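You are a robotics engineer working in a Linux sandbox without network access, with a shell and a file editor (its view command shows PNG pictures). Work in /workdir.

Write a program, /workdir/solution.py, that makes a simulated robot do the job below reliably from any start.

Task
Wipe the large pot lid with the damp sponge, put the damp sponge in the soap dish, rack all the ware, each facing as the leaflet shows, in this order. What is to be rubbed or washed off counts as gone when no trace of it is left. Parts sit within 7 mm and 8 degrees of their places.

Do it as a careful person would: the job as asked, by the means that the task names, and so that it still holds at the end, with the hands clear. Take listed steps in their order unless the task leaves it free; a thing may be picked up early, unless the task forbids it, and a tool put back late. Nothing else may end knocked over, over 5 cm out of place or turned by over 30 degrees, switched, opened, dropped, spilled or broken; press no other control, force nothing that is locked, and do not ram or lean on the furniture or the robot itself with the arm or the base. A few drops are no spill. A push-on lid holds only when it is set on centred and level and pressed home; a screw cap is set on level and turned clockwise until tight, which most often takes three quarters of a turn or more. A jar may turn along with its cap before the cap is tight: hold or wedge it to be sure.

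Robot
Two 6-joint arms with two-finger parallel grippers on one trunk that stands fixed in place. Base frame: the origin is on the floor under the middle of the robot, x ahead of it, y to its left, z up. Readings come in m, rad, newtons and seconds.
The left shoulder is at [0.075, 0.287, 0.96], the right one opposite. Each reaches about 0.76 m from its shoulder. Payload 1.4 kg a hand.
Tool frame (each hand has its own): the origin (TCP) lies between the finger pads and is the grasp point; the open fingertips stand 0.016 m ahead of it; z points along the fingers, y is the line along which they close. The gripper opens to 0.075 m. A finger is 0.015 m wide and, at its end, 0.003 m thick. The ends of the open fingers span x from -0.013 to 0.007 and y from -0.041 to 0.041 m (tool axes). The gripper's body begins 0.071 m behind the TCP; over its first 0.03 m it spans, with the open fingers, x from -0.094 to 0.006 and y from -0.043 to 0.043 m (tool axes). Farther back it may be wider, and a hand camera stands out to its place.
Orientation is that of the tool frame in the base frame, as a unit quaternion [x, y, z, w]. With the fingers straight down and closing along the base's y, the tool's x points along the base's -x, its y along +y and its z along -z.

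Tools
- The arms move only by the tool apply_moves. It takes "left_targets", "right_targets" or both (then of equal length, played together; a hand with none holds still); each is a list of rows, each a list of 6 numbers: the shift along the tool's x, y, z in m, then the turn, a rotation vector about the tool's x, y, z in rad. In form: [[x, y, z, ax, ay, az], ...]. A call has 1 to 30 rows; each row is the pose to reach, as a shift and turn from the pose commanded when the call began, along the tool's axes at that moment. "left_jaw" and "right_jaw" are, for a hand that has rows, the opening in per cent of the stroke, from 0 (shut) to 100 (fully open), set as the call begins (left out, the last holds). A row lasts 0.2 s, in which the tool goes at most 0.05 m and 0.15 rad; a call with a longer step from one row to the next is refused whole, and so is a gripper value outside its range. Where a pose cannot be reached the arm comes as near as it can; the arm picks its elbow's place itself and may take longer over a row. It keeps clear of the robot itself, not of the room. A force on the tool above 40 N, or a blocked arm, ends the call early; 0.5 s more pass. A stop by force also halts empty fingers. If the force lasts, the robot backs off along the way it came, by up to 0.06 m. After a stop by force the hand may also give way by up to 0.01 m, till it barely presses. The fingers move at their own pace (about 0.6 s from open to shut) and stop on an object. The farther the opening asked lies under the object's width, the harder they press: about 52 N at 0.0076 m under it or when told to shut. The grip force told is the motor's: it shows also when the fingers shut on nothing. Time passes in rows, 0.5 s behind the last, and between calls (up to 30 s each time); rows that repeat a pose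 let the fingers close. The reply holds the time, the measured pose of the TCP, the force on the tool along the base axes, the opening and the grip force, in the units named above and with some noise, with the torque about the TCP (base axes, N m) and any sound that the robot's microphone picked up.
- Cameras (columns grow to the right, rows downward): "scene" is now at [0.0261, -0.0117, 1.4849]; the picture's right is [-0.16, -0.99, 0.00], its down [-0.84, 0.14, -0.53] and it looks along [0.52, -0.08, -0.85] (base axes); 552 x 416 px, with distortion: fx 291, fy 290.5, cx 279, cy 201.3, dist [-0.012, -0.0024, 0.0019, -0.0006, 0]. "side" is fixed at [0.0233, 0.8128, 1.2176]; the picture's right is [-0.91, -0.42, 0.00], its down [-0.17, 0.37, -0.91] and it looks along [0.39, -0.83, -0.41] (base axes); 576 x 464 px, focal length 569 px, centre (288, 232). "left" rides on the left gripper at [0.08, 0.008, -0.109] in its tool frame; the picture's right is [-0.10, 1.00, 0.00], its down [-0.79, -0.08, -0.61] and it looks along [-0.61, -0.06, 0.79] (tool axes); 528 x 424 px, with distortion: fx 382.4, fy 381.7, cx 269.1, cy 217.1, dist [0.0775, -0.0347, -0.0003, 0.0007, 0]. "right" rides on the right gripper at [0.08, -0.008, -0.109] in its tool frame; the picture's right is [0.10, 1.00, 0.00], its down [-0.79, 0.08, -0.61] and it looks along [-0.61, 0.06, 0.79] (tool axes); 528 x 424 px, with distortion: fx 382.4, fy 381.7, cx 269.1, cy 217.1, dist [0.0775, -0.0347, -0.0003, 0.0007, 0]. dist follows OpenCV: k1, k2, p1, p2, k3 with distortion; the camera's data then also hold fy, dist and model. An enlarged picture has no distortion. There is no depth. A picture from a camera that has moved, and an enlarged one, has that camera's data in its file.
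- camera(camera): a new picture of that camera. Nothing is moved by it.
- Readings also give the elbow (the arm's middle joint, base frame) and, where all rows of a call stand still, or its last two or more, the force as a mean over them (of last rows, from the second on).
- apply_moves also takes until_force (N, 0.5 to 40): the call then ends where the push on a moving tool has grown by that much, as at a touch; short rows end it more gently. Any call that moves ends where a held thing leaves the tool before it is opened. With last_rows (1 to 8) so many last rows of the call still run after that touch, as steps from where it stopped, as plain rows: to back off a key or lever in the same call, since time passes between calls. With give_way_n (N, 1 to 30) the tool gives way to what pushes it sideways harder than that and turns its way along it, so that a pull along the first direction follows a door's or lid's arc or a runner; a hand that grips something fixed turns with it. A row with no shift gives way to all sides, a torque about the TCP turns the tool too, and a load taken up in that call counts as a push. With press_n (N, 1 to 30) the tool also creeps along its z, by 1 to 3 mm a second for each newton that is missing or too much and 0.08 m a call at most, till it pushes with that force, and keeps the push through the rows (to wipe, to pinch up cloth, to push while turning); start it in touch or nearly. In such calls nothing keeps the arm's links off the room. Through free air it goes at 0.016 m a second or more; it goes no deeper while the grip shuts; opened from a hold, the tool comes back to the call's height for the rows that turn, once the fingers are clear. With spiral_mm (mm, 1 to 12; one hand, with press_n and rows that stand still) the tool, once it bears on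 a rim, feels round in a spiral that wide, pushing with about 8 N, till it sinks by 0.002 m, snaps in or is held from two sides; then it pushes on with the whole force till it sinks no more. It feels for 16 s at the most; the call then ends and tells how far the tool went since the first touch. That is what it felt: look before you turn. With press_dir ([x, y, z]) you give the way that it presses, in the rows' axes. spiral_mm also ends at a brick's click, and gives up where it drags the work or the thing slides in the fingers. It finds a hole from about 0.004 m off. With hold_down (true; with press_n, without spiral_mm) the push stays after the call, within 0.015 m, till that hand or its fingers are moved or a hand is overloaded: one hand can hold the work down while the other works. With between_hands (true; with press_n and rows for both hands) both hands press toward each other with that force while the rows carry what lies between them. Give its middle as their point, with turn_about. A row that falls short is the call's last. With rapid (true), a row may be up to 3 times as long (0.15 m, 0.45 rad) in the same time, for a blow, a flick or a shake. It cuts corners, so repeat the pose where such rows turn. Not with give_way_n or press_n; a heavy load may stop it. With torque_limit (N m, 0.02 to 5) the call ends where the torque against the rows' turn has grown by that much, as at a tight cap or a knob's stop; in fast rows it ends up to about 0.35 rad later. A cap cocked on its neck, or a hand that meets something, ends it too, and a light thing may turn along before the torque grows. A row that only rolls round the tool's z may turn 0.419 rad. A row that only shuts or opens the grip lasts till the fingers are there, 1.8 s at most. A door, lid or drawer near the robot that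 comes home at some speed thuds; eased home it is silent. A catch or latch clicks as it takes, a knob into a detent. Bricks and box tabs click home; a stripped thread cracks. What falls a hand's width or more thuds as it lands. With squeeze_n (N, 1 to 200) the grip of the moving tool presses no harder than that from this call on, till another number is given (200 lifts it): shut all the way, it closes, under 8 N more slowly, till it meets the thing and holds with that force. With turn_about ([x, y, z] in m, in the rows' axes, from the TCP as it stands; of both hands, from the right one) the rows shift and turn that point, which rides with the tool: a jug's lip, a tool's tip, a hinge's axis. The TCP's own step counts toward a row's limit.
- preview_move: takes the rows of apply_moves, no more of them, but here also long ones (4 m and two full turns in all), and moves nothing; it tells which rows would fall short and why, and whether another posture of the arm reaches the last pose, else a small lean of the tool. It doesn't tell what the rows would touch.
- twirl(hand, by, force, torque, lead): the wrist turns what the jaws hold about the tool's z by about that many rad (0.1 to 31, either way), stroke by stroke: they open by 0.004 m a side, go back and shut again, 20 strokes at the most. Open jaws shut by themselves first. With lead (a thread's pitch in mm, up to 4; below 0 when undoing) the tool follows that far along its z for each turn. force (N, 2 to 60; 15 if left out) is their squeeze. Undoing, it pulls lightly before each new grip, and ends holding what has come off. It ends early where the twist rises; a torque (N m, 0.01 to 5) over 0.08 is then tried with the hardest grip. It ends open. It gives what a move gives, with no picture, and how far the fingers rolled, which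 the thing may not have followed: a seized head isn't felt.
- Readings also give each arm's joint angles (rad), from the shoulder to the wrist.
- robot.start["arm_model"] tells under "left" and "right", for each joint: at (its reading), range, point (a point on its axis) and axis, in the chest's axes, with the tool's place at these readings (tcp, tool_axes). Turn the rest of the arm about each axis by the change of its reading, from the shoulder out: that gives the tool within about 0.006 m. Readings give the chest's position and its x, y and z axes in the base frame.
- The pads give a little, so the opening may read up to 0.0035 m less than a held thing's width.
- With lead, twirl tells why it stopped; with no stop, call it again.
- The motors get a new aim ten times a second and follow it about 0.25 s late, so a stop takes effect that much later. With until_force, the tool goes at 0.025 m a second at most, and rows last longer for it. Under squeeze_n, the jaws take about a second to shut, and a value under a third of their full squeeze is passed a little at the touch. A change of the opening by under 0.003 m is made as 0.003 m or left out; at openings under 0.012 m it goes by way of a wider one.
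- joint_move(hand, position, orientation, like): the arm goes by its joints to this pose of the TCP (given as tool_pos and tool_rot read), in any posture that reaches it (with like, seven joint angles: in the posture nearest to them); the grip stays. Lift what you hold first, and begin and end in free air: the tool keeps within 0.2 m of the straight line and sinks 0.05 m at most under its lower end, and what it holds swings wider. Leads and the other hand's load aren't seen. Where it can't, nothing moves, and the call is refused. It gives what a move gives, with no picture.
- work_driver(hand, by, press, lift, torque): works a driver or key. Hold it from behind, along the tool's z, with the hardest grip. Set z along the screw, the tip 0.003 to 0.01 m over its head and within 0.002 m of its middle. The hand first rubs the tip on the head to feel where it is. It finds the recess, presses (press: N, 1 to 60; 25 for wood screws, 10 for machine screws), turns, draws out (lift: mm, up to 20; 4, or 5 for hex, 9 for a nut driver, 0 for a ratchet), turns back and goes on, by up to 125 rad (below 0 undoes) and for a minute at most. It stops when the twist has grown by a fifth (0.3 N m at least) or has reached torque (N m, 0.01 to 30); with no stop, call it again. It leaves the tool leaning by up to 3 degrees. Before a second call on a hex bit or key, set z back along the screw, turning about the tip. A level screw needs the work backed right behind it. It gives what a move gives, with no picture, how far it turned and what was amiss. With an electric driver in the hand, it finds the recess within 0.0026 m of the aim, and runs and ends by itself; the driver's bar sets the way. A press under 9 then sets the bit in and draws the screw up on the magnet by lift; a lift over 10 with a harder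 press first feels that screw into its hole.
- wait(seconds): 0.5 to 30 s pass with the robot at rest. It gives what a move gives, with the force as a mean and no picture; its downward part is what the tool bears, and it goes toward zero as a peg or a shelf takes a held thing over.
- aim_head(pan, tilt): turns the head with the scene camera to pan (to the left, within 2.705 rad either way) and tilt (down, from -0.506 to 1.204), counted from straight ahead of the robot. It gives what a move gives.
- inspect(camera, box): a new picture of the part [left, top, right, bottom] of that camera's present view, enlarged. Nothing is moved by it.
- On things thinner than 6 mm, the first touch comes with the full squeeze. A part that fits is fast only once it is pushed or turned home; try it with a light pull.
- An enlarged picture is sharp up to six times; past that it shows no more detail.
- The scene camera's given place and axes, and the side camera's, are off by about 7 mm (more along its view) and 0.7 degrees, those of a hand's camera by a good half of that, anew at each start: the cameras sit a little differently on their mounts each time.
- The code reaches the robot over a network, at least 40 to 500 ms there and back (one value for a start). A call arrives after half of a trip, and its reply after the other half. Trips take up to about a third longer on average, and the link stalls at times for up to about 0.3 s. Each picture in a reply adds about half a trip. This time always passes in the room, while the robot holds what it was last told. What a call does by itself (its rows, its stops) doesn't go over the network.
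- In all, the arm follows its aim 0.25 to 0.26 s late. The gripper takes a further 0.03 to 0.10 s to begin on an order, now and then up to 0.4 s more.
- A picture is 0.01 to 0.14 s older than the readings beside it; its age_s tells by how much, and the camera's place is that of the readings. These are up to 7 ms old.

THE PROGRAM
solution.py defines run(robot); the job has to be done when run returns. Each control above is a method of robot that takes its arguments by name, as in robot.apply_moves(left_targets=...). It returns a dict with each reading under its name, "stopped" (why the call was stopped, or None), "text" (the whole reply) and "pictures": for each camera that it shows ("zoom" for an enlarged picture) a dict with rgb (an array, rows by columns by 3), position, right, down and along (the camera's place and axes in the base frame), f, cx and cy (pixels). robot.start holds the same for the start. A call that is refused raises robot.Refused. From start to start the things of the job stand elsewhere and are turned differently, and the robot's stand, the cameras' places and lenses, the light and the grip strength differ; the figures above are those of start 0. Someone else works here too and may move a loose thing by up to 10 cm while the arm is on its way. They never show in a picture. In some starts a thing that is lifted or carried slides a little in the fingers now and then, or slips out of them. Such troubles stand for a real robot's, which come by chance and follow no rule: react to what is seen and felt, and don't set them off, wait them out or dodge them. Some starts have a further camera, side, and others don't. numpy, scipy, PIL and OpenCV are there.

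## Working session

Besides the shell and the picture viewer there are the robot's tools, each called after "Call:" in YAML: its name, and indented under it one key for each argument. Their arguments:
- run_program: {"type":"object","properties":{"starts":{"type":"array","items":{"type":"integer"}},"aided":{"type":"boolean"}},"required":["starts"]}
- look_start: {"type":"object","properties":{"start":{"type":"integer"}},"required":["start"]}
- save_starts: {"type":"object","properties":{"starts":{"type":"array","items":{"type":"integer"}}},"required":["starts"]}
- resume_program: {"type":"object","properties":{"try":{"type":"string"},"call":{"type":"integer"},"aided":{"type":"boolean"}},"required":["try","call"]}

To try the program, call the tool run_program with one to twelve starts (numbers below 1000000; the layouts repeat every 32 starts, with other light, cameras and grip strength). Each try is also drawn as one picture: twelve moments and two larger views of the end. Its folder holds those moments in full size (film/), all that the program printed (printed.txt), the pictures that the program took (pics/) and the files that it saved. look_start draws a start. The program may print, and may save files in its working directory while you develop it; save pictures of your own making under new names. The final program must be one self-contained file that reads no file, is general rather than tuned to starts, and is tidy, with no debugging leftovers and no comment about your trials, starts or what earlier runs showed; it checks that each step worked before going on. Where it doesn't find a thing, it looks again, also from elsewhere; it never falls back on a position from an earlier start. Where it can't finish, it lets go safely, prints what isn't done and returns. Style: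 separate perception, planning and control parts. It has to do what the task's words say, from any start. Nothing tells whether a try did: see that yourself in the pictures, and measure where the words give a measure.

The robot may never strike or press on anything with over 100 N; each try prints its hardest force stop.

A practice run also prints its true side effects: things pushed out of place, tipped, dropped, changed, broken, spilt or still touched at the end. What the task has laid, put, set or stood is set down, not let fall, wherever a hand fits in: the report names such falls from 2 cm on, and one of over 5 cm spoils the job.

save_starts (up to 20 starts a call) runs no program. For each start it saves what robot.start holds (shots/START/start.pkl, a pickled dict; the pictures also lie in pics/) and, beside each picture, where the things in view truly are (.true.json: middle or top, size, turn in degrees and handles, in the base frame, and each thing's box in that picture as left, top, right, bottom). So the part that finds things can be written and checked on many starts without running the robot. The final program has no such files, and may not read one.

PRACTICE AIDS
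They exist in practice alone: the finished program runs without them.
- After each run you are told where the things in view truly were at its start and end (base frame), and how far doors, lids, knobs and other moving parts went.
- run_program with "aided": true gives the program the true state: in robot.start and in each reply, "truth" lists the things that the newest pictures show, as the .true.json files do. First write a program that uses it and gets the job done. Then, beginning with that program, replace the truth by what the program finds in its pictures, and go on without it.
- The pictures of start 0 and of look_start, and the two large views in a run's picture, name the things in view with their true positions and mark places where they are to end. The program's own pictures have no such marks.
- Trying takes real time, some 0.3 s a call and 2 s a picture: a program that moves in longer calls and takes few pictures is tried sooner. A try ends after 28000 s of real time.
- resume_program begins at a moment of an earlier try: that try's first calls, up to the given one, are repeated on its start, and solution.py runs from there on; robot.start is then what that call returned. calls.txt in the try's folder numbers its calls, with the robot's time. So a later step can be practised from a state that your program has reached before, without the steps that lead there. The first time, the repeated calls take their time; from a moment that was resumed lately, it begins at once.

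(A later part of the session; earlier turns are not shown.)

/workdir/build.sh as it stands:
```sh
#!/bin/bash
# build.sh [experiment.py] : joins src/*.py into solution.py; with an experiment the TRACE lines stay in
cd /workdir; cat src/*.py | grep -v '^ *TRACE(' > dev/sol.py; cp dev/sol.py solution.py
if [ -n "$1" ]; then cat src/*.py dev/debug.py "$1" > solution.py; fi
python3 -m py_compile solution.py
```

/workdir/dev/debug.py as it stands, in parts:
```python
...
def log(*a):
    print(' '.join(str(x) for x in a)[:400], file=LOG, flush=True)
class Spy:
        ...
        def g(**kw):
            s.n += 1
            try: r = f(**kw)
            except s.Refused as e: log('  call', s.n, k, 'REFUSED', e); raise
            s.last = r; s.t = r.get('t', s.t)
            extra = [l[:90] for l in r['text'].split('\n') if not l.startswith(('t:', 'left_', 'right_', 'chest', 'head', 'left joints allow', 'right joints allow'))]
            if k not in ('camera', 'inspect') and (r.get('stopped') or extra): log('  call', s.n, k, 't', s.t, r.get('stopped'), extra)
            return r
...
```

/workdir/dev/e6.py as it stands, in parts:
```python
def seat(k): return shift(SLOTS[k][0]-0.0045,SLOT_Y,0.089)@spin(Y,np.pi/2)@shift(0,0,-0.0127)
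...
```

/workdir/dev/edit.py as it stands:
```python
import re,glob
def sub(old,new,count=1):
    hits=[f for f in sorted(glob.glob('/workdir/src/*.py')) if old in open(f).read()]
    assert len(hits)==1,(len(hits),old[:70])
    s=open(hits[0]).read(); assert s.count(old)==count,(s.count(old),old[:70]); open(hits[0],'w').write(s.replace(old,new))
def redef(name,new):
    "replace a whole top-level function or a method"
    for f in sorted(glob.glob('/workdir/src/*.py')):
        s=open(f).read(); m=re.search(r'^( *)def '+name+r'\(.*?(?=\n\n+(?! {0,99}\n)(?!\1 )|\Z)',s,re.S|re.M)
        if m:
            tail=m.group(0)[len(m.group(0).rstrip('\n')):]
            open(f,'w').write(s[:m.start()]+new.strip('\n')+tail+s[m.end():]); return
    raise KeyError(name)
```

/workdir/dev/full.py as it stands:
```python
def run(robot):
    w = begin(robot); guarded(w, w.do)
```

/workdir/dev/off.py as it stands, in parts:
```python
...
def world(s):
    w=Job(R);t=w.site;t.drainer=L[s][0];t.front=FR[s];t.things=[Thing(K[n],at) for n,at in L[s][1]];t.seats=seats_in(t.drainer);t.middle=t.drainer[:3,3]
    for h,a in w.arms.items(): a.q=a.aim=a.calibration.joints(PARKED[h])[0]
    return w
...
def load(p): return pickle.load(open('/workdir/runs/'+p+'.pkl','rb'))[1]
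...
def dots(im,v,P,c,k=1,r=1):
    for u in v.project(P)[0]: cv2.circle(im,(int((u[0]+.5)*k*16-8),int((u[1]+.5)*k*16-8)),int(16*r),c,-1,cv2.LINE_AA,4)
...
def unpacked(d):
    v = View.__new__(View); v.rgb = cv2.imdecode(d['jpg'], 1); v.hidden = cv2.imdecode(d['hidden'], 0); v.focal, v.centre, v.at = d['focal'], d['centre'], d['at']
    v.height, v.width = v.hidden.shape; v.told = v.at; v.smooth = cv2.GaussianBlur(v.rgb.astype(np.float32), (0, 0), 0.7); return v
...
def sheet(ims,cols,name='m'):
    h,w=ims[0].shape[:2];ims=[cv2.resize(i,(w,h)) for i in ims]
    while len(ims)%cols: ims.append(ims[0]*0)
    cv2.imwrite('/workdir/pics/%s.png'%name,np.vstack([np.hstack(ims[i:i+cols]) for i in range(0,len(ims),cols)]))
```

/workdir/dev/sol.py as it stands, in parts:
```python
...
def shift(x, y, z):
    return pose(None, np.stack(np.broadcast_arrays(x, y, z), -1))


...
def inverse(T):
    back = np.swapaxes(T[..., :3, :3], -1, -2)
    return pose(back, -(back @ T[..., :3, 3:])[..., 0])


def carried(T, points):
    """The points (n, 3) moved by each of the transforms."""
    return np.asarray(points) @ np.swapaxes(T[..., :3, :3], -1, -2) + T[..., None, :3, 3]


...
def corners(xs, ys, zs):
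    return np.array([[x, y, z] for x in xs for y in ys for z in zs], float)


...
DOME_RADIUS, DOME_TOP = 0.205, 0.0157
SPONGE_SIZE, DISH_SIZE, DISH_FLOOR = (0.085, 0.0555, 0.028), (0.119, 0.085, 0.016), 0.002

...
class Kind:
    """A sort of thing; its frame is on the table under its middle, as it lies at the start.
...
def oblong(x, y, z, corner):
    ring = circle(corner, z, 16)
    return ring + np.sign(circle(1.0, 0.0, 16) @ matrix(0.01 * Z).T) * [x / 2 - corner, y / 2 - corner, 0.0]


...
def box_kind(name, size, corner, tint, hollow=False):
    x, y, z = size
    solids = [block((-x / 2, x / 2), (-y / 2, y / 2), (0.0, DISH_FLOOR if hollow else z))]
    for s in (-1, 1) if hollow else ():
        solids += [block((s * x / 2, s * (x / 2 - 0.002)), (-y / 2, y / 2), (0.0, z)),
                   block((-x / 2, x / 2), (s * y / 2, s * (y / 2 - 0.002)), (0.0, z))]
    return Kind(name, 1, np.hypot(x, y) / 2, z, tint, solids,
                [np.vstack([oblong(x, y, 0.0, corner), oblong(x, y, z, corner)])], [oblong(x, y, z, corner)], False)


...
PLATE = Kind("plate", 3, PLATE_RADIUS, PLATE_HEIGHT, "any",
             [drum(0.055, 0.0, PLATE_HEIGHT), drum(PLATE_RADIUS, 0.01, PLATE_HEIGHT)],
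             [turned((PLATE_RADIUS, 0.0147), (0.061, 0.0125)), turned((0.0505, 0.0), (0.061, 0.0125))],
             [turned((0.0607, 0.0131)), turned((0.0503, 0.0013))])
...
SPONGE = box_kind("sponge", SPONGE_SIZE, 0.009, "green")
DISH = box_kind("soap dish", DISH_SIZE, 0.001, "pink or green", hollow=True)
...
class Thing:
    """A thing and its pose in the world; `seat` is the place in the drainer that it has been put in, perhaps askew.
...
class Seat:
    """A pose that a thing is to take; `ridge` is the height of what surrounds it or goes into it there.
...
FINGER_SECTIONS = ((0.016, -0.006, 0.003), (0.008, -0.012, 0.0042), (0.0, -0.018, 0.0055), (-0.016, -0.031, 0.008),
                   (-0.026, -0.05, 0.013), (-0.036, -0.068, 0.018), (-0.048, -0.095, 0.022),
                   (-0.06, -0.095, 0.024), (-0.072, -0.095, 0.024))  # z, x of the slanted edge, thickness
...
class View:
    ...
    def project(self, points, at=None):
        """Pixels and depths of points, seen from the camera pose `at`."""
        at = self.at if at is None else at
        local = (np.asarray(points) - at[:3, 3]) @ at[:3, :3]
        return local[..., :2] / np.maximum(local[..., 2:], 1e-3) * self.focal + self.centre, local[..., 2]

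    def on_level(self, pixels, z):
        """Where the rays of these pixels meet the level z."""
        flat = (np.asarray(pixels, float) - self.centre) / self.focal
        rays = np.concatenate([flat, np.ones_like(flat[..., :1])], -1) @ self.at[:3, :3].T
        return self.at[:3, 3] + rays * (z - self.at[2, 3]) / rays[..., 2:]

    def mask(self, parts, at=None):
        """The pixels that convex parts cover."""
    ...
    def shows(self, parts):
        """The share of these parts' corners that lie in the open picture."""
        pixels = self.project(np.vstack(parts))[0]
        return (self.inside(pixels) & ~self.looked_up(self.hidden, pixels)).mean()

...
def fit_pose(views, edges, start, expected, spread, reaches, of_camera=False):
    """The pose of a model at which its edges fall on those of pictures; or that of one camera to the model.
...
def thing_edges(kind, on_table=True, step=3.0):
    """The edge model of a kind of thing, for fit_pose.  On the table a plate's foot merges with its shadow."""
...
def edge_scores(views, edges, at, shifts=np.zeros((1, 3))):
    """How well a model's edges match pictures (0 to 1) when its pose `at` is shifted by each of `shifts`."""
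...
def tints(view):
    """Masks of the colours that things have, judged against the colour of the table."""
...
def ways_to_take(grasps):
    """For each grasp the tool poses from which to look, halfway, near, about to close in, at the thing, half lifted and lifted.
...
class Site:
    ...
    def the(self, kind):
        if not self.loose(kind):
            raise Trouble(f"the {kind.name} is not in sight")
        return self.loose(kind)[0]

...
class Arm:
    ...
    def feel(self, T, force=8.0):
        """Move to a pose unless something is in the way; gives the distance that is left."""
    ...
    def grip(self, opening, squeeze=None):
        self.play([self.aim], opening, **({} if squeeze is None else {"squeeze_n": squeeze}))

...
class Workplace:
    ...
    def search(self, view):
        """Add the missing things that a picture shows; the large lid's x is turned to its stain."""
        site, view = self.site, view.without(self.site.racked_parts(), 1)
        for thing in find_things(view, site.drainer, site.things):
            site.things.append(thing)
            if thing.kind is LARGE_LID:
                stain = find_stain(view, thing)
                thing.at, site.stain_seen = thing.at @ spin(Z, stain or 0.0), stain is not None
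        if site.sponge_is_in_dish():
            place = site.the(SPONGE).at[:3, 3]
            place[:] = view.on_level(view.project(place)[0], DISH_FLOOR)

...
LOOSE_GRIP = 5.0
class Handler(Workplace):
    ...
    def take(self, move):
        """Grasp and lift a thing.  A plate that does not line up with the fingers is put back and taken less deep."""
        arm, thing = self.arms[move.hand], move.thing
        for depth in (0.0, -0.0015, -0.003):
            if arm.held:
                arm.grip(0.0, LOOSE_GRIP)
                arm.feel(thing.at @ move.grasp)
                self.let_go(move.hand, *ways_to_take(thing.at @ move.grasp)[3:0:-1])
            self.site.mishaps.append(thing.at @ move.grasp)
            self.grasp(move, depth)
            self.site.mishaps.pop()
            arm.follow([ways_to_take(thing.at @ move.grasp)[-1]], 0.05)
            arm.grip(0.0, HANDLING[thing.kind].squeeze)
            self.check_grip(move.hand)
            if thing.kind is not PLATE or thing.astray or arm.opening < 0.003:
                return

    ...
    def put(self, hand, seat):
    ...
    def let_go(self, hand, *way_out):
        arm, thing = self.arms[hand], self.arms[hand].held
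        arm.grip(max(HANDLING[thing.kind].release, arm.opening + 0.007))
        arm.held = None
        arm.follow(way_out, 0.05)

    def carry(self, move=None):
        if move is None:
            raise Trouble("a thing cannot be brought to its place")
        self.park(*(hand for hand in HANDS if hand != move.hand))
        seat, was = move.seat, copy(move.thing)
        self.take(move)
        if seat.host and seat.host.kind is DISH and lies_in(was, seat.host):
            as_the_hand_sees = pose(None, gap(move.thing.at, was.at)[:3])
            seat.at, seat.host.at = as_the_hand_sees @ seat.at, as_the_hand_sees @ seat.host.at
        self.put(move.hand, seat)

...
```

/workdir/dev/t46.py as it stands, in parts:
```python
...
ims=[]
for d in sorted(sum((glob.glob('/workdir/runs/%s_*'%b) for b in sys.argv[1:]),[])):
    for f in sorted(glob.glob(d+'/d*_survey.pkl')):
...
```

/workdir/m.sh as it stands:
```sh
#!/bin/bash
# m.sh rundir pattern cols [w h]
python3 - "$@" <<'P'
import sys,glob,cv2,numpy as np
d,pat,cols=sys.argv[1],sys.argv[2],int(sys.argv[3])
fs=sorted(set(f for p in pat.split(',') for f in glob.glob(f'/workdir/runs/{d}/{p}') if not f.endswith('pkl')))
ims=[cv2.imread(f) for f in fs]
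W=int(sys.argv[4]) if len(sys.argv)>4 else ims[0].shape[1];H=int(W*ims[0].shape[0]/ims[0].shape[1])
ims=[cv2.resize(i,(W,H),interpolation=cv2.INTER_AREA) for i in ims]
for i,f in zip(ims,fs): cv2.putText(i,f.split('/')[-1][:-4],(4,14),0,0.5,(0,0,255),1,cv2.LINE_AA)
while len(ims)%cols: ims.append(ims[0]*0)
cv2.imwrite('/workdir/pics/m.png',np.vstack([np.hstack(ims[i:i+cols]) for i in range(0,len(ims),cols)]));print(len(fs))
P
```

```bash
cd /workdir; sed -n '/^def hand_points/,$p' src/10_models.py; cat src/50_planning.py | sed -n 4,141p
```

```text
def hand_points(opening):
    """Points on the surface of the hand with its camera, in the tool frame."""
    points = [corners(np.linspace(x, 0.007, 2 + int((0.007 - x) / 0.02)), (s * opening / 2, s * (opening / 2 + t)), (z,))
              for z, x, t in FINGER_SECTIONS for s in (-1, 1)]
    points.append(corners(np.linspace(-0.096, 0.005, 5), np.linspace(-0.043, 0.043, 5), (-0.061, -0.09)))
    points += [circle(0.031, z, 8, (-0.045, 0.0)) for z in (-0.11, -0.135, -0.16, -0.18, -0.2)]
    points.append(corners(np.linspace(0.0, 0.075, 6), (0.0,), (-0.118, -0.128)))
    points.append(corners((0.071, 0.105), (-0.021, 0.0, 0.021), (-0.121,)))
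    points.append(corners((0.088,), (-0.021, 0.0, 0.021), (-0.104, -0.138)))
    return np.vstack(points + [corners((-0.096,), (-0.022, 0.022), (-0.112,))])



LINK_RADIUS, FAR = 0.036, 0.046


def clearance(points, solids, far=FAR):
    """The least distance of each set of points (..., n, 3) from the solids, up to `far`."""
    sets = points.reshape((-1,) + points.shape[-2:])
    columns, least = np.ascontiguousarray(sets.swapaxes(1, 2)), np.full(len(sets), far)
    low, high = np.reshape([solid.bounds for solid in solids], (-1, 2, 1, 3)).swapaxes(0, 1)
    apart = norm(np.maximum(np.maximum(low - columns.max(2), columns.min(2) - high), 0.0))
    for k in np.flatnonzero((apart < far).any(1)):
        near = apart[k] < least
        least[near] = np.minimum(least[near], solids[k].distance(sets[near].reshape(-1, 3)).reshape(-1, sets.shape[1]).min(1))
    return least.reshape(points.shape[:-2])


def off_segment(points, a, b):
    """The least distance of each set of points from its segment."""
    points, along = points - a[..., None, :], (b - a)[..., None, :]
    share = np.clip(points @ along.swapaxes(-1, -2) / norm(along)[..., None] ** 2, 0.0, 1.0)
    return norm(points - share * along).min(-1)


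def link(a, b):
    axis = np.cross(Z, b - a)
    return Solid(pose(matrix(axis / max(norm(axis), 1e-9) * angle_between(Z, b - a)), (a + b) / 2),
                 (LINK_RADIUS, norm(b - a) / 2 + LINK_RADIUS))


def robot_solids(base):
    """The robot's deck, the feet of its arms and its mast."""
    solids = [block((-0.4, 0.16), (-0.46, 0.46), (0.0, 0.865)), drum(0.05, 0.8, 1.6)]
    return [s.moved(base) for s in solids + [drum(0.055, 0.8, 1.0, arm_root(hand)[:2]) for hand in HANDS]]


def arm_solids(calibration, q, opening):
    shoulder, elbow, wrist, tool = arm_frames(calibration.hand, calibration.true_joints(q))
    solids = [link(shoulder, elbow), link(elbow, wrist[:3, 3]), link(wrist[:3, 3], tool[:3, 3] - tool[:3, :3] @ WRIST_TO_TOOL)]
    hand = [block((-0.096, 0.006), (-0.043, 0.043), (-0.09, -0.058)), block((-0.096, -0.013), (-0.032, 0.032), (-0.2, -0.09)),
            block((-0.013, 0.105), (-0.022, 0.022), (-0.14, -0.104))]
    for (front, _, _), (back, x, thickness) in zip(FINGER_SECTIONS[::2], FINGER_SECTIONS[2::2]):
        hand.append(block((x, 0.007), (-opening / 2 - thickness, opening / 2 + thickness), (back, front)))
    return [s.moved(calibration.foot()) for s in solids + [s.moved(tool) for s in hand]]


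class Planner:
    """Reach, clearance and routes for one arm among given solids; mishaps are tool poses at which something failed."""

    def __init__(self, calibration, solids, mishaps=()):
        self.calibration, self.solids, self.mishaps = calibration, solids, mishaps
        self.random = np.random.default_rng(0)

    def ease(self, T):
        """How far tool poses lie within the arm's limits (rad; below zero is out of reach)."""
        q, spare = self.calibration.joints(T)
        bend = np.sign(spare) * np.sqrt(15.0 * np.abs(spare)) - 0.2
        wrist = np.pi / 2 - 0.12 - np.abs(q[..., 4] - np.pi / 2)
        return np.minimum(np.minimum(q - LIMITS[:, 0], LIMITS[:, 1] - q).min(-1) - 0.02, np.minimum(bend, wrist))

    def room_at(self, q, body, far=FAR):
        """The clearance of the arm and of `body` (points in the tool frame) at joint readings."""
        shoulder, elbow, wrist, tool = arm_frames(self.calibration.hand, self.calibration.true_joints(q))
        foot, wrist, points = self.calibration.foot(), wrist[..., :3, 3], carried(tool, body)
        knuckle = tool[..., :3, 3] - tool[..., :3, :3] @ WRIST_TO_TOOL
        spine = np.stack([wrist + share * (elbow - wrist) for share in (0.0, 0.15, 0.3, 0.5)]
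                         + [knuckle, (wrist + knuckle) / 2], -2)
        front = points[..., body[:, 2] > -0.15, :]
        own = np.minimum(off_segment(front, shoulder, elbow) - 0.06, off_segment(front, elbow, wrist) - 0.04)
        return np.minimum.reduce([clearance(carried(foot, points), self.solids, far), np.where(own < 0, own, far),
                                  clearance(carried(foot, spine), self.solids, far + LINK_RADIUS) - LINK_RADIUS])

    def room(self, T, body, far=FAR):
        return self.room_at(self.calibration.joints(T)[0], body, far)

    def route(self, start, goal, body):
        """Corner points in joint space of a short way that keeps its distance."""
        ends = np.array([start, goal])
        margins = np.minimum(self.room_at(ends, body), 0.03)
        tools = self.calibration.tool(ends)
        lifted = [[q for q, T in zip(self.calibration.joints(raised)[0], raised) if self.ease(T) > 0] + [end]
                  for end, tool in zip(ends, tools)
                  for raised in [np.array([shift(0.0, 0.0, up) @ tool @ shift(0.0, 0.0, -back)
                                           for up in (0.03, 0.07, 0.12) for back in (0.0, 0.05)])]]
        for count, spread, tipping in ((1, 0.0, 0.0), (30, 0.02, 0.0), (40, 0.2, 0.0), (80, 0.4, 0.3), (160, 0.7, 1.0), (300, 0.9, 1.0)):
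            first, last = (np.array(qs)[self.random.integers(len(qs), size=count)] if spread else end[None]
                           for qs, end in zip(lifted, ends))
            detour = spread * self.random.normal(size=(count, 6)) * [0.5, 0.7, 0.7, tipping, tipping, tipping]
            detour[:, 3] -= detour[:, 1] + detour[:, 2]
            middle = np.clip((first + last) / 2 + detour, [-1.8, -0.6, 0.5, -1.5, 0.2, -2.0], LIMITS[:, 1] - [0.1, 0.1, 0.3, 0.04, 0.17, 0.05])
            ways = np.stack(np.broadcast_arrays(start, first, middle if spread else (first + last) / 2, last, goal), 1)
            for way in ways[np.argsort(norm(np.diff(ways, axis=1)).sum(1))]:
                qs = np.vstack([start, subdivided(self.calibration.hand, way, 0.02, 0.08)])
                moved = np.r_[0.0, np.cumsum(norm(np.diff(self.calibration.tool(qs)[:, :3, 3], axis=0)))]
                needed = np.minimum(np.minimum(margins[0] + 0.15 * moved, margins[1] + 0.15 * (moved[-1] - moved)), 0.03) - 0.004
                if all((self.room_at(qs[part], body) > needed[part]).all() for part in (np.s_[::4], np.s_[:])):
                    return way
        raise Trouble("no clear way for the arm")


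def subdivided(hand, way, length, angle):
    """Joint readings along a way (its start left out) in steps of at most this length and angle."""
    out = []
    for a, b in zip(way, way[1:]):
        probe = forward(hand, np.linspace(a, b, 9))
        steps = gap(probe[1:], probe[:-1]) * 8
        count = max(norm(steps[:, :3]).max() / length, norm(steps[:, 3:]).max() / angle, np.abs(b - a).max() / angle)
        out += list(np.linspace(a, b, int(np.ceil(count)) + 1)[1:])
    return np.array(out or [way[-1]])


def viewpoints(planner, aims, margin):
    """Tool poses, within reach and clear by the margin, from which the hand's camera looks down at one of the aims."""
    n, draw = 4000, planner.random.uniform
    tools = tool_pose(np.zeros(3), draw(-1.6, 1.6, n), draw(-0.5, 0.9, n), draw(-1.9, 1.9, n))
    cameras = tools @ planner.calibration.mount()
    sight = cameras[:, :3, 2] - 0.25 * cameras[:, :3, 1]
    tools[:, :3, 3] = planner.random.choice(aims, n) - sight * draw(0.2, 0.36, (n, 1)) - cameras[:, :3, 3]
    tools = tools[(sight[:, 2] < -0.5) & (planner.ease(tools) > 0.05)]
    return tools[planner.room(tools, hand_points(STROKE)) > margin] if len(tools) else tools


def loftiest(planner, tools):
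    """The one of these tool poses that has the camera highest, with little roll of the wrist."""
    heights = (tools @ planner.calibration.mount())[:, 2, 3]
    return tools[np.argmax(heights - 0.05 * np.abs(planner.calibration.joints(tools)[0][:, 5]))]


def looking_pose(planner, drainer, visited):
    """A tool pose with a good view of the drainer, in a posture unlike those visited."""
    aims = carried(drainer, corners(np.linspace(-0.06, 0.03, 8), np.linspace(-0.06, 0.1, 12), (0.04,)))
    tools = viewpoints(planner, aims, 0.045 if len(visited) < 2 else 0.035)
    if not len(tools):
        raise Trouble("there is no place from which to look at the drainer")
    if not visited:
        return loftiest(planner, tools)
    return tools[norm((planner.calibration.joints(tools)[0][:, None] - visited) * [3, 2, 1.5, 1, 1, 0.6]).min(1).argmax()]
```

```bash
cd /workdir; sed -n 336,350p runs/041_start71/calls.txt | cut -c1-150; grep -E "^MOVE.*sponge" runs/041_*/log.txt | sed -E 's/runs.041_start//; s/.log.txt:MOVE//; s/ +/ /g; s/ c[0-9]+ w.*//' | awk '{print}' | cut -c1-110; ./m.sh 041_start71 'd027*' 1 1200
```

```text
336 626.2 s apply_moves
337 628.4 s apply_moves
338 629.5 s apply_moves
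339 631.5 s apply_moves
340 631.9 s camera
341 632.4 s camera
342 635.2 s apply_moves
343 635.6 s camera
344 636.2 s camera
345 638.4 s apply_moves
346 638.9 s camera
347 639.5 s camera
348 641.6 s apply_moves
349 642.0 s camera
350 642.5 s camera
64 right sponge [347.8 141.6 6.7] to [ 367.9 -115.1 2. ] merit 1.57 lean 10 t 429
66 left sponge [374.5 193.7 0. ] to [551.7 308.2 0. ] merit 2.20 lean 10 t 148
66 left sponge [551.8 307.1 0. ] to [370.7 216.9 7.7] merit 2.06 lean 10 t 228
66 left sponge [370.6 221.8 6.8] to [412.9 65. 2. ] merit 1.57 lean 10 t 522
66 left sponge [415.3 73. 2. ] to [413. 64.9 2. ] merit -0.01 lean 10 t 573
67 left sponge [453.9 607.7 0. ] to [348.5 264.4 7.7] merit 2.06 lean 10 t 177
67 left sponge [345.9 264.7 9. ] to [381.1 149.4 2. ] merit 1.57 lean 10 t 521
67 left sponge [384.5 158.1 2. ] to [379.7 148.5 2. ] merit -0.00 lean 0 t 577
67 left sponge [515.7 335.7 0. ] to [381.1 149.4 2. ] merit 1.72 lean 10 t 650
67 left sponge [383.3 155.3 2. ] to [379.7 148.6 2. ] merit -0.00 lean 0 t 707
68 left sponge [342.6 132.7 7.5] to [300.9 -96.4 2. ] merit 1.65 lean 0 t 448
69 left sponge [366.1 210.8 8.9] to [385.5 -10.5 2. ] merit 1.51 lean 10 t 457
69 right sponge [386. -2.6 2. ] to [383.2 -10.6 2. ] merit 0.06 lean 0 t 510
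71 left sponge [341.6 257.1 8.4] to [364.1 26.3 2. ] merit 1.57 lean 10 t 521
71 left sponge [368.3 27.8 2. ] to [362.9 26.3 2. ] merit 0.16 lean 0 t 588
71 left sponge [361.1 157.8 -0. ] to [364.1 26.3 2. ] merit 1.72 lean 10 t 668
71 left sponge [365.4 32.1 2. ] to [362.9 26.5 2. ] merit 0.21 lean 0 t 731
72 left sponge [312.5 149.8 -0. ] to [330.8 219.9 7.7] merit 2.04 lean 0 t 171
72 left sponge [326. 222.4 8.3] to [310.2 20.1 2. ] merit 1.51 lean 10 t 434
73 right sponge [334.7 229.5 8.1] to [ 299.2 -549. 0. ] merit 1.93 lean 20 t 372
73 right sponge [ 298.3 -549.2 0. ] to [319.7 -19.3 2. ] merit 1.89 lean 0 t 410
74 left sponge [399.2 206.9 8. ] to [376.3 -69.3 2. ] merit 1.57 lean 10 t 494
75 left sponge [379.6 149.6 0. ] to [358.5 224. 7.7] merit 2.04 lean 0 t 170
75 left sponge [354.3 226.8 8.2] to [387.7 31.9 2. ] merit 1.52 lean 10 t 480
75 right sponge [390. 36.9 2. ] to [386.9 31.8 2. ] merit -0.01 lean 10 t 532
77 left sponge [338.9 259.7 8.8] to [319.9 -6.2 2. ] merit 1.57 lean 10 t 470
78 left sponge [363.4 197. 7.5] to [373. -44.9 2. ] merit 1.58 lean 0 t 450
1
```

View /workdir/pics/m.png

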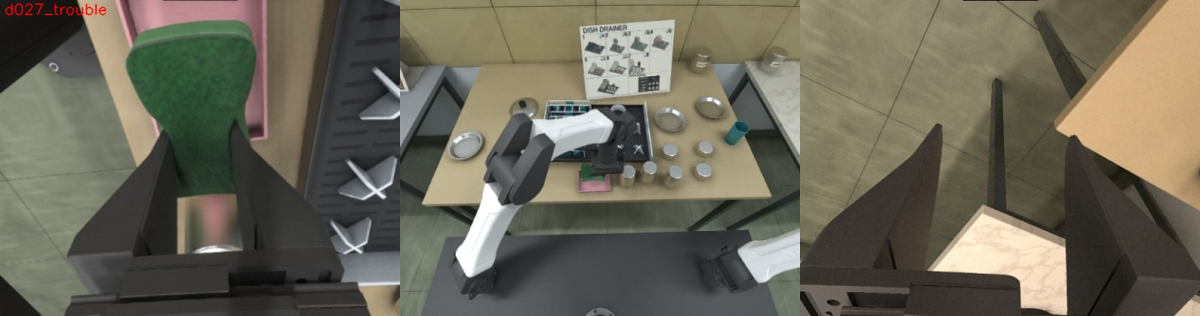

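```bash
cd /workdir/dev; export OMP_NUM_THREADS=1; python3 - <<'P'
from off import *
tr={64:(-2,0),66:(-1,-3),67:(0,-2),68:(0,3),69:(-1,0),71:(-2,-1),72:(-2,3),73:(-1,-1),74:(1,2),75:(-4,-4),77:(-1,1),78:(0,0)}
E=[]
for k,t in tr.items():
    fs=sorted(glob.glob('/workdir/runs/041_start%d/d*_survey.pkl'%k));s=pickle.load(open(fs[-1],'rb'));T={n:a for n,a,_ in s['things']}
    s0=pickle.load(open(fs[0],'rb'));T0={n:a for n,a,_ in s0['things']}
    m=(T['sponge']-T['soap dish'])[:2,3]*1000;E.append(np.r_[m-t,(T['soap dish']-T0['soap dish'])[:2,3]*1000])
print(np.array(E).T)
P
grep -B3 "TROUBLE the soap" ../runs/041_start67/log.txt | cut -c1-120; cd ..; ./m.sh 041_start67 'd0*yingsoap*' 2 528
```

```text
[[ 5.27  5.42  3.83  3.7   4.76  2.68  3.45  1.79  4.35  5.21  4.1   3.84]
 [-0.42  1.58  0.45  0.06  0.34 -0.51  0.32 -0.96 -1.32  0.79  0.46 -0.42]
 [-1.75 -0.44 -1.39 -0.7  -2.61 -1.21 -0.58 -0.23 -0.41 -0.65 -1.22 -1.2 ]
 [ 0.05 -0.72  0.05 -0.36 -0.21  0.5   0.85  0.01  0.08 -0.08  0.12  0.59]]
  lifted sponge open 25.5 F [ 0.6 -0.8 -0.8] miss [-1.2  1.9  0.4  4.3  6.3 -1.1] [] t 616 c350 w2056 p45
  hover sponge open 25.5 F [0.4 0.3 0.1] miss [ 0.5  0.3  0.4 -1.8 -1.5 -5.2] [] t 625 c352 w2087 p45
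   fit ying soap dish 0.44 [-29.6  20.2  10.2  -1.1  -0.4  24.9] d030
TROUBLE the soap dish is not where it was t 625 c354 w2091 p46 put_sponge_away>carry>put>take_aim>look_closely
2
```

View /workdir/pics/m.png

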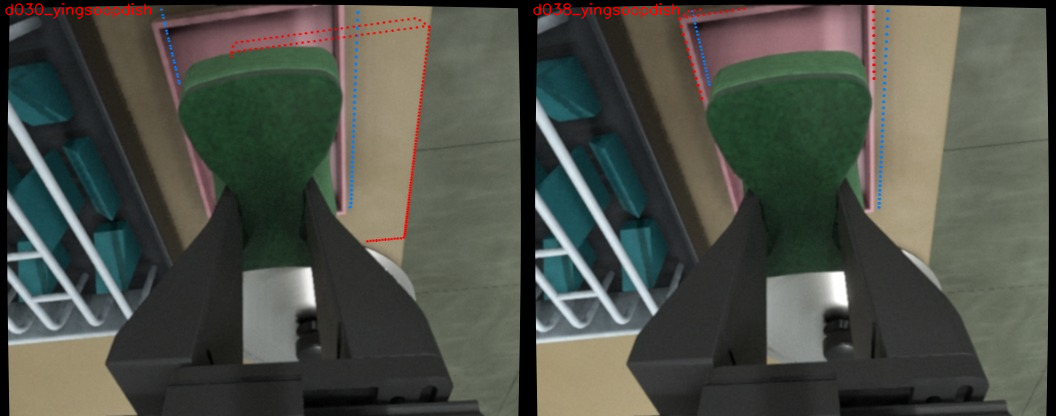

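```bash
cd /workdir/dev; export OMP_NUM_THREADS=1; f=$(find ../shots/0 -name "*scene*.true.json" | head -1); python3 - "$f" <<'P'
from off import *
d=json.load(open(sys.argv[1]));d=d if isinstance(d,list) else list(d.values())[0]
for t in d:
    if 'sponge' in str(t) or 'soap' in str(t): print(str(t)[:200])
tr={64:(-2,0),66:(-1,-3),67:(0,-2),68:(0,3),69:(-1,0),71:(-2,-1),72:(-2,3),73:(-1,-1),74:(1,2),75:(-4,-4),77:(-1,1),78:(0,0)}
E=[]
for k,t in tr.items():
    fs=sorted(glob.glob('/workdir/runs/041_start%d/d*_survey.pkl'%k));s=pickle.load(open(fs[-1],'rb'));T={n:a for n,a,_ in s['things']};v=unpacked(s['view'])
    at=shift(0,0,0.004-T['sponge'][2,3])@T['sponge']
    model=v.mask(Thing(SPONGE,at).parts);seen=tints(v)['green']&(cv2.dilate(model,np.ones((17,17)))>0)
    a,b=(v.on_level(np.argwhere(m).mean(0)[::-1],0.018) for m in (seen,model))
    m=((at-T['soap dish'])[:3,3]+a-b)[:2]*1000;E.append(np.r_[m-t,seen.sum()/model.sum()])
print(np.array(E).T)
P
```

```text
Traceback (most recent call last):
  File "<stdin>", line 2, in <module>
FileNotFoundError: [Errno 2] No such file or directory: ''
```

```bash
cd /workdir/dev; export OMP_NUM_THREADS=1; f=$(find ../shots/0 -name "*true.json" | head -1); echo $f; grep -oE '"damp sponge.{0,200}' $f | head -2; python3 - <<'P'
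from off import *
tr={64:(-2,0),66:(-1,-3),67:(0,-2),68:(0,3),69:(-1,0),71:(-2,-1),72:(-2,3),73:(-1,-1),74:(1,2),75:(-4,-4),77:(-1,1),78:(0,0)}
E=[]
for k,t in tr.items():
    fs=sorted(glob.glob('/workdir/runs/041_start%d/d*_survey.pkl'%k));s=pickle.load(open(fs[-1],'rb'));T={n:a for n,a,_ in s['things']};v=unpacked(s['view'])
    at=shift(0,0,0.004-T['sponge'][2,3])@T['sponge']
    model=v.mask(Thing(SPONGE,at).parts);seen=tints(v)['green']&(cv2.dilate(model,np.ones((17,17)))>0)
    a,b=(v.on_level(np.argwhere(m).mean(0)[::-1],0.018) for m in (seen,model))
    m=((at-T['soap dish'])[:3,3]+a-b)[:2]*1000;E.append(np.r_[m-t,seen.sum()/model.sum()])
print(np.array(E).T)
P
```

```text
[[ 6.61  4.79  5.16  5.55  6.93  4.51  5.02  2.29  4.85  5.94  5.67  6.12]
 [-0.99  1.49  0.66  0.11  0.37 -0.27  0.25 -0.92 -1.19  0.67  0.73 -0.27]
 [ 0.81  0.83  0.81  0.8   0.78  0.8   0.82  0.82  0.82  0.83  0.81  0.78]]
```

```bash
cd /workdir/dev; export OMP_NUM_THREADS=1; python3 - <<'P'
from off import *
tr={64:(-2,0),66:(-1,-3),67:(0,-2),68:(0,3),69:(-1,0),71:(-2,-1),72:(-2,3),73:(-1,-1),74:(1,2),75:(-4,-4),77:(-1,1),78:(0,0)}
E=[];ims=[]
for k,t in tr.items():
    fs=sorted(glob.glob('/workdir/runs/041_start%d/d*_survey.pkl'%k));s=pickle.load(open(fs[-1],'rb'));T={n:a for n,a,_ in s['things']};v=unpacked(s['view'])
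    at=shift(0,0,0.004-T['sponge'][2,3])@T['sponge']
    e=thing_edges(replace(SPONGE,parts=SPONGE.lines))
    f=fit_pose([v],e,at,at,(0.01,0.01,1e-4,1e-3,1e-3,0.1),(4,3,2,2)).at
    m=((f-T['soap dish'])[:3,3])[:2]*1000;E.append(np.r_[m-t])
    u=v.project(T['soap dish'][:3,3])[0].astype(int);im=cv2.resize(v.rgb[:,:,::-1],None,fx=3,fy=3,interpolation=cv2.INTER_CUBIC)
    dots(im,v,carried(f,thing_edges(SPONGE)(v,inverse(f)@v.at)[1]),(0,0,255),3,1);D=T['soap dish'];dots(im,v,carried(D,thing_edges(DISH)(v,inverse(D)@v.at)[1]),(255,0,0),3,1);ims.append(im[3*(u[1]-70):3*(u[1]+55),3*(u[0]-80):3*(u[0]+80)])
print(np.array(E).T);sheet(ims[:3],3)
P
```

```text
[[ 4.6   5.06  4.39  2.21  3.74  0.72  2.03 -0.3   4.1   3.34  2.63  2.31]
 [-0.03  1.27 -0.04  0.51  0.41 -0.72  0.53 -0.87 -0.97  0.6   0.51 -0.09]]
```

View /workdir/pics/m.png

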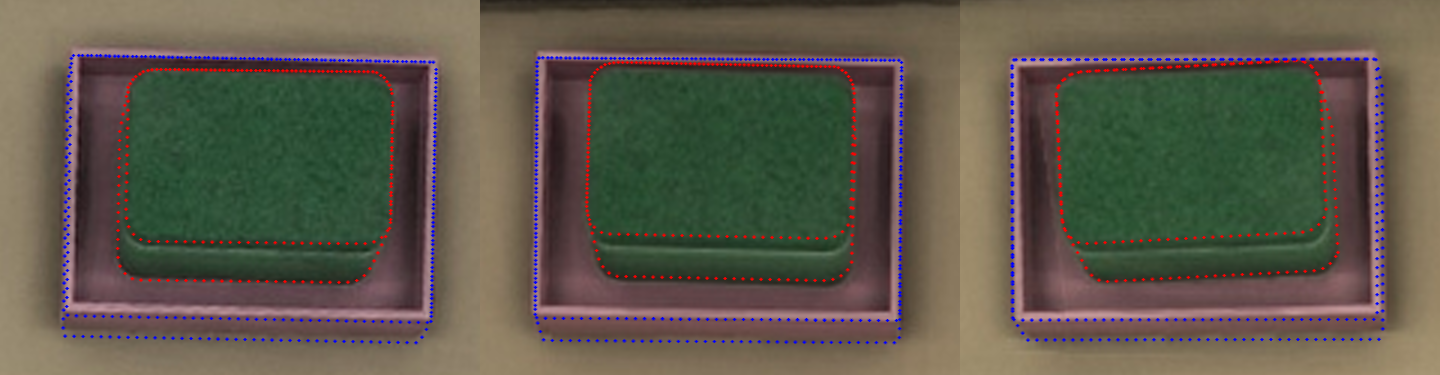

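```bash
cd /workdir/dev; export OMP_NUM_THREADS=1; rm -rf src_041; cp -r ../src src_041; python3 - <<'P'
from edit import *
sub('''    return Kind(name, 1, np.hypot(x, y) / 2, z, tint, solids,
                [np.vstack([oblong(x, y, 0.0, corner), oblong(x, y, z, corner)])], [oblong(x, y, z, corner)], False)''',
'''    rims = [oblong(x, y, z, corner)] + [oblong(x - 0.006, y - 0.006, z, corner)] * hollow
    return Kind(name, 1, np.hypot(x, y) / 2, z, tint, solids, [np.vstack([oblong(x, y, 0.0, corner), rims[0]])], rims, False)''')
sub("(0.119, 0.085, 0.016), 0.002","(0.119, 0.085, 0.016), 0.0035")
sub('''            seat.at, seat.host.at = as_the_hand_sees @ seat.at, as_the_hand_sees @ seat.host.at
''','''            seat.host.at, seat = as_the_hand_sees @ seat.host.at, replace(seat, at=as_the_hand_sees @ seat.at, host=None)
''')
sub('''    points.append(corners(np.linspace(-0.096, 0.005, 5), np''','''    points += [[x, 0.0, z] for z, x, _ in FINGER_SECTIONS[4:7]]
    points.append(corners(np.linspace(-0.096, 0.005, 5), np''')
sub('''                arm.grip(0.0, LOOSE_GRIP)
                arm.feel(thing.at @ move.grasp)
                self.let_go(move.hand, *ways_to_take(thing.at @ move.grasp)[3:0:-1])
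''','''                self.put(move.hand, Seat(PLATE, thing.at, any_way_round=False))
''')
P
cd ..; ./build.sh; cd dev; python3 - <<'P'
from off import *
tr={64:(-2,0),66:(-1,-3),67:(0,-2),68:(0,3),69:(-1,0),71:(-2,-1),72:(-2,3),73:(-1,-1),74:(1,2),75:(-4,-4),77:(-1,1),78:(0,0)}
E=[];ims=[]
for k,t in tr.items():
    fs=sorted(glob.glob('/workdir/runs/041_start%d/d*_survey.pkl'%k));row=[]
    for f in (fs[0],fs[-1]):
        s=pickle.load(open(f,'rb'));v=unpacked(s['view']);w=world(k%32);w.site.drainer=s['drainer'];w.site.things=[Thing(K[n],a) for n,a,_ in s['things'] if n not in('sponge','soap dish')]
        w.search(v);a,b=w.site.the(SPONGE).at,w.site.the(DISH).at;row.append(edge_scores([v],thing_edges(DISH),b)[0])
    E.append(np.r_[(a-b)[:2,3]*1000-t,row])
print(np.array(E).T)
P
```

```text
[[ 3.4   4.29  2.28  2.91  2.38  1.12  2.32  1.81  3.71  3.71  2.47  2.59]
 [-0.52  1.29  0.57  0.09  0.49 -0.07  0.14 -0.93 -2.57  0.81  0.61  0.51]
 [ 0.87  0.87  0.88  0.88  0.88  0.84  0.85  0.91  0.83  0.85  0.88  0.85]
 [ 0.88  0.88  0.89  0.84  0.87  0.88  0.85  0.9   0.81  0.83  0.86  0.84]]
```

```bash
cd /workdir/dev; export OMP_NUM_THREADS=1; python3 - <<'P'
from edit import *
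sub('''            place[:] = view.on_level(view.project(place)[0], DISH_FLOOR)''','''            place[:] = *view.on_level(view.project(place)[0], DISH.height / 2)[:2], DISH_FLOOR''')
sub('''        """Add the missing things that a picture shows; the large lid's x is turned to its stain."""''','''        """Add the missing things that a picture shows.

        The large lid's x is turned to its stain.  In the dish the sponge lies higher, and its foot is lost in shade.
        """''')
P
cd ..; ./build.sh; grep -h "clean?" runs/041_*/log.txt | sed -E 's/ d[0-9]+ .*//; s/ +/ /g; s/clean\? //' | paste - - - ; cd dev; cat > t49.py <<'P'
from off import *
ims=[]
for d in sorted(glob.glob('/workdir/runs/%s_*'%sys.argv[1]))[int(sys.argv[2]):int(sys.argv[3])]:
    fs=sorted(glob.glob(d+'/d*_clean.jpg'))
    for f in (fs[0],fs[-1]):
        im=cv2.imread(f);g=cv2.GaussianBlur(im.astype(np.float32),(0,0),1.5);t=np.log((g[...,2]+10)/(g[...,0]+10))
        e=cv2.applyColorMap(np.clip(128+(t-np.median(t[40:140,200:330]))*1500,0,255).astype(np.uint8),cv2.COLORMAP_JET)
        cv2.putText(im,d[-7:],(8,24),0,.6,(0,0,255));ims+=[cv2.resize(x[:300],None,fx=.7,fy=.7,interpolation=cv2.INTER_AREA) for x in (im,e)]
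sheet(ims,4)
P
python3 t49.py 041 0 6
```

```text
 39 [ 8.1 9.1 11.8]	 40 [-3.9 -3.1 -1.9]	 40 [-3.9 -3. -1.8]
 38 [ 8.9 9.9 11.2]	 34 [-3.4 -2.6 -1.7]	 34 [-3.1 -2.4 -1.7]
 42 [6.8 7.8 9.4]	 16 [-0.7 -0.3 -0.2]	 16 [-0.6 -0.4 0.2]
 43 [6.3 7.7 9.7]	 43 [-2.9 -0.7 -0.2]	 43 [-2.8 -0.6 -0.2]
 55 [ 6.5 9.5 11. ]	 39 [-7.3 -4.4 -3.2]	 39 [-7.3 -4.3 -3.4]
 50 [6.4 6.8 9.2]	 18 [-1.2 -0.3 -0.1]	 18 [-0.8 -0.1 0.9]
 55 [ 7.5 9.4 10.9]	 21 [-3.7 -3.3 -3. ]	 21 [-3.6 -3.3 -2.8]
 54 [-1.7 -1. -0. ]	 37 [-3.9 -2.3 -1.8]	 37 [-4.3 -2.3 -1.6]
 41 [ 7.4 9.5 12.8]	 42 [-5. -2.9 -0.7]	 42 [-5.1 -3.2 -1. ]
 43 [-1.1 -0. 0.6]	 47 [-5.2 -2.9 -1.6]	 47 [-4.9 -2.9 -1.9]
 37 [ 8.5 9.4 10.6]	 35 [-3.2 -2.3 -0.9]	 35 [-3. -2. -0.9]
 45 [ 7.5 9.9 11.3]	 25 [-4. -3.9 -3.2]	 25 [-4. -3.8 -3.3]
```

View /workdir/pics/m.png

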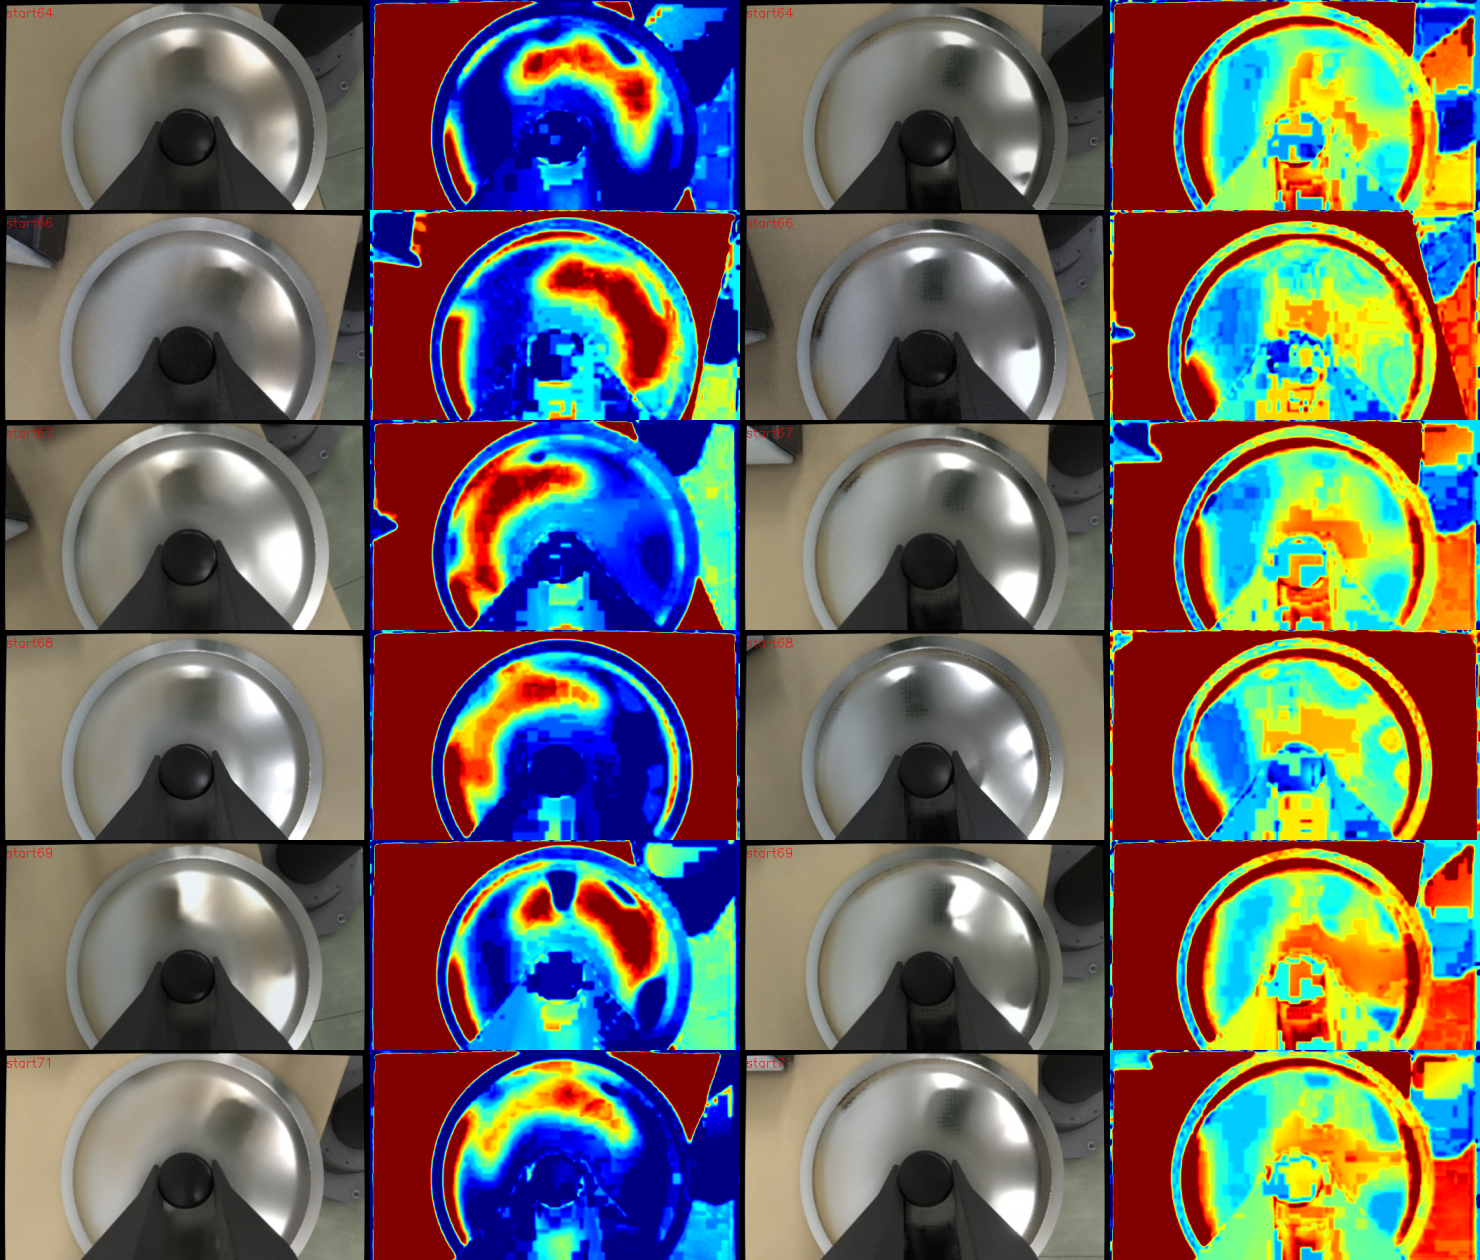

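```bash
cd /workdir/dev; export OMP_NUM_THREADS=1; (timeout 570 python3 dry.py all $(seq 0 15) > a.txt 2>&1 &  timeout 570 python3 dry.py all 16 17 $(seq 19 31) > b.txt 2>&1; wait); cat a.txt b.txt | python3 -c "
import sys,re
for l in sys.stdin:
    t=l.split(); m=[(float(x[-3:]),x) for x in t if re.search(r':[lr]-?\d\.\d$',x)]
    print(t[0],t[1][:4],len(m),[x for _,x in sorted(m)[:3]],*t[-2:])
"
```

```text
0 W2.7 14 ['spon>:r1.6', 'bowl:r2.0', 'Slid:l2.2'] ok 75s
1 W2.0 18 ['cutl:r1.4', 'plat:r1.5', 'spon>:l1.7'] ok 45s
2 W2.6 15 ['spon>:l1.6', 'bowl:r2.0', 'Slid>:l2.1'] ok 32s
3 W2.0 16 ['spon>:l1.6', 'Slid>:l1.9', 'bowl:r2.0'] ok 31s
4 W3.0 13 ['spon>:r1.6', 'bowl:r2.0', 'plat:r2.1'] ok 73s
5 W2.7 15 ['spon>:l1.5', 'bowl:r2.0', 'plat:l2.1'] ok 57s
6 W2.0 17 ['cutl:r0.9', 'spon>:l1.7', 'bowl:r1.9'] ok 45s
7 W2.6 15 ['spon>:l1.6', 'Slid>:l1.9', 'bowl:r2.0'] ok 30s
8 W2.9 15 ['spon>:l1.6', 'bowl:r2.0', 'plat:l2.1'] ok 54s
9 W2.6 16 ['spon>:r1.9', 'bowl:r2.0', 'plat:r2.0'] ok 73s
16 W2.6 16 ['spon>:l1.4', 'cutl:r1.9', 'plat:r1.9'] ok 70s
17 W2.6 15 ['spon>:l1.6', 'bowl:r2.0', 'plat:l2.1'] ok 60s
19 W2.6 14 ['spon>:l1.5', 'bowl:r2.0', 'plat:r2.0'] ok 80s
20 W2.6 17 ['spon>:l1.5', 'bowl:r2.0', 'spon>:l2.0'] ok 55s
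21 W2.1 18 ['cutl:r1.3', 'spon>:r1.6', 'plat:l1.9'] ok 18s
22 W2.1 17 ['spon>:l1.5', 'bowl:r2.0', 'Slid>:l2.1'] ok 66s
23 W2.6 17 ['spon>:l1.7', 'cutl:r1.9', 'plat:l1.9'] ok 16s
24 W2.0 17 ['spon>:l1.7', 'bowl:r2.0', 'Slid>:l2.1'] ok 54s
25 W2.4 16 ['spon>:l1.7', 'plat:r1.9', 'bowl:r2.0'] ok 24s
26 W2.7 14 ['spon>:r1.5', 'bowl:r2.0', 'plat:l2.1'] ok 56s
27 W2.0 17 ['spon>:l1.7', 'plat:r1.8', 'bowl:r2.0'] ok 53s
```

```bash
cd /workdir/dev; export OMP_NUM_THREADS=1; (timeout 570 python3 dry.py all $(seq 10 15) > a.txt 2>&1 &  timeout 570 python3 dry.py all 28 29 30 31 18 > b.txt 2>&1; wait); cat a.txt b.txt | python3 -c "
import sys,re
for l in sys.stdin:
    t=l.split(); m=[(float(x[-3:]),x) for x in t if re.search(r':[lr]-?\d\.\d$',x)]
    print(t[0],t[1][:4],len(m),[x for _,x in sorted(m)[:3]],*t[-2:])
"; tail -1 b.txt; cd ..; ./build.sh dev/full.py
```

```text
10 W2.7 15 ['spon>:r1.6', 'plat:r1.8', 'bowl:r2.0'] ok 61s
11 W2.6 17 ['spon>:l1.6', 'bowl:r2.0', 'Slid>:l2.1'] ok 59s
12 W2.6 16 ['cutl:r1.4', 'spon>:l1.7', 'Slid>:l2.0'] ok 33s
13 W2.6 16 ['spon>:l1.6', 'bowl:r2.0', 'Slid>:l2.1'] ok 20s
14 W2.7 16 ['spon>:l1.6', 'bowl:r2.0', 'Slid>:l2.1'] ok 54s
15 W2.1 16 ['spon>:r1.5', 'spon>:r1.7', 'bowl:r2.0'] ok 34s
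28 W2.9 15 ['spon>:l1.6', 'plat:r1.7', 'plat:r1.9'] ok 24s
29 W2.3 16 ['spon>:l1.6', 'Slid>:l1.9', 'plat:l1.9'] ok 34s
30 W2.6 17 ['plat:l1.7', 'spon>:l1.7', 'bowl:r2.0'] ok 13s
31 W2.7 15 ['spon>:l1.5', 'plat:l1.9', 'bowl:r2.0'] ok 7s
18 W2.3 6 ['spon>:l1.7', 'tumb:r2.5', 'tumb:l2.6'] 'bowl'] 10s
18 W2.3@37,32/-105/30 Llid>:l3.0 grip2.8 rest spon>:l1.7 (1s) tumb:r2.5 tumb:l2.6 tumb:l2.7 cutl:r2.7 LEFT ['large lid', 'small lid', 'plate', 'plate', 'plate', 'bowl', 'bowl', 'bowl'] 10s
```

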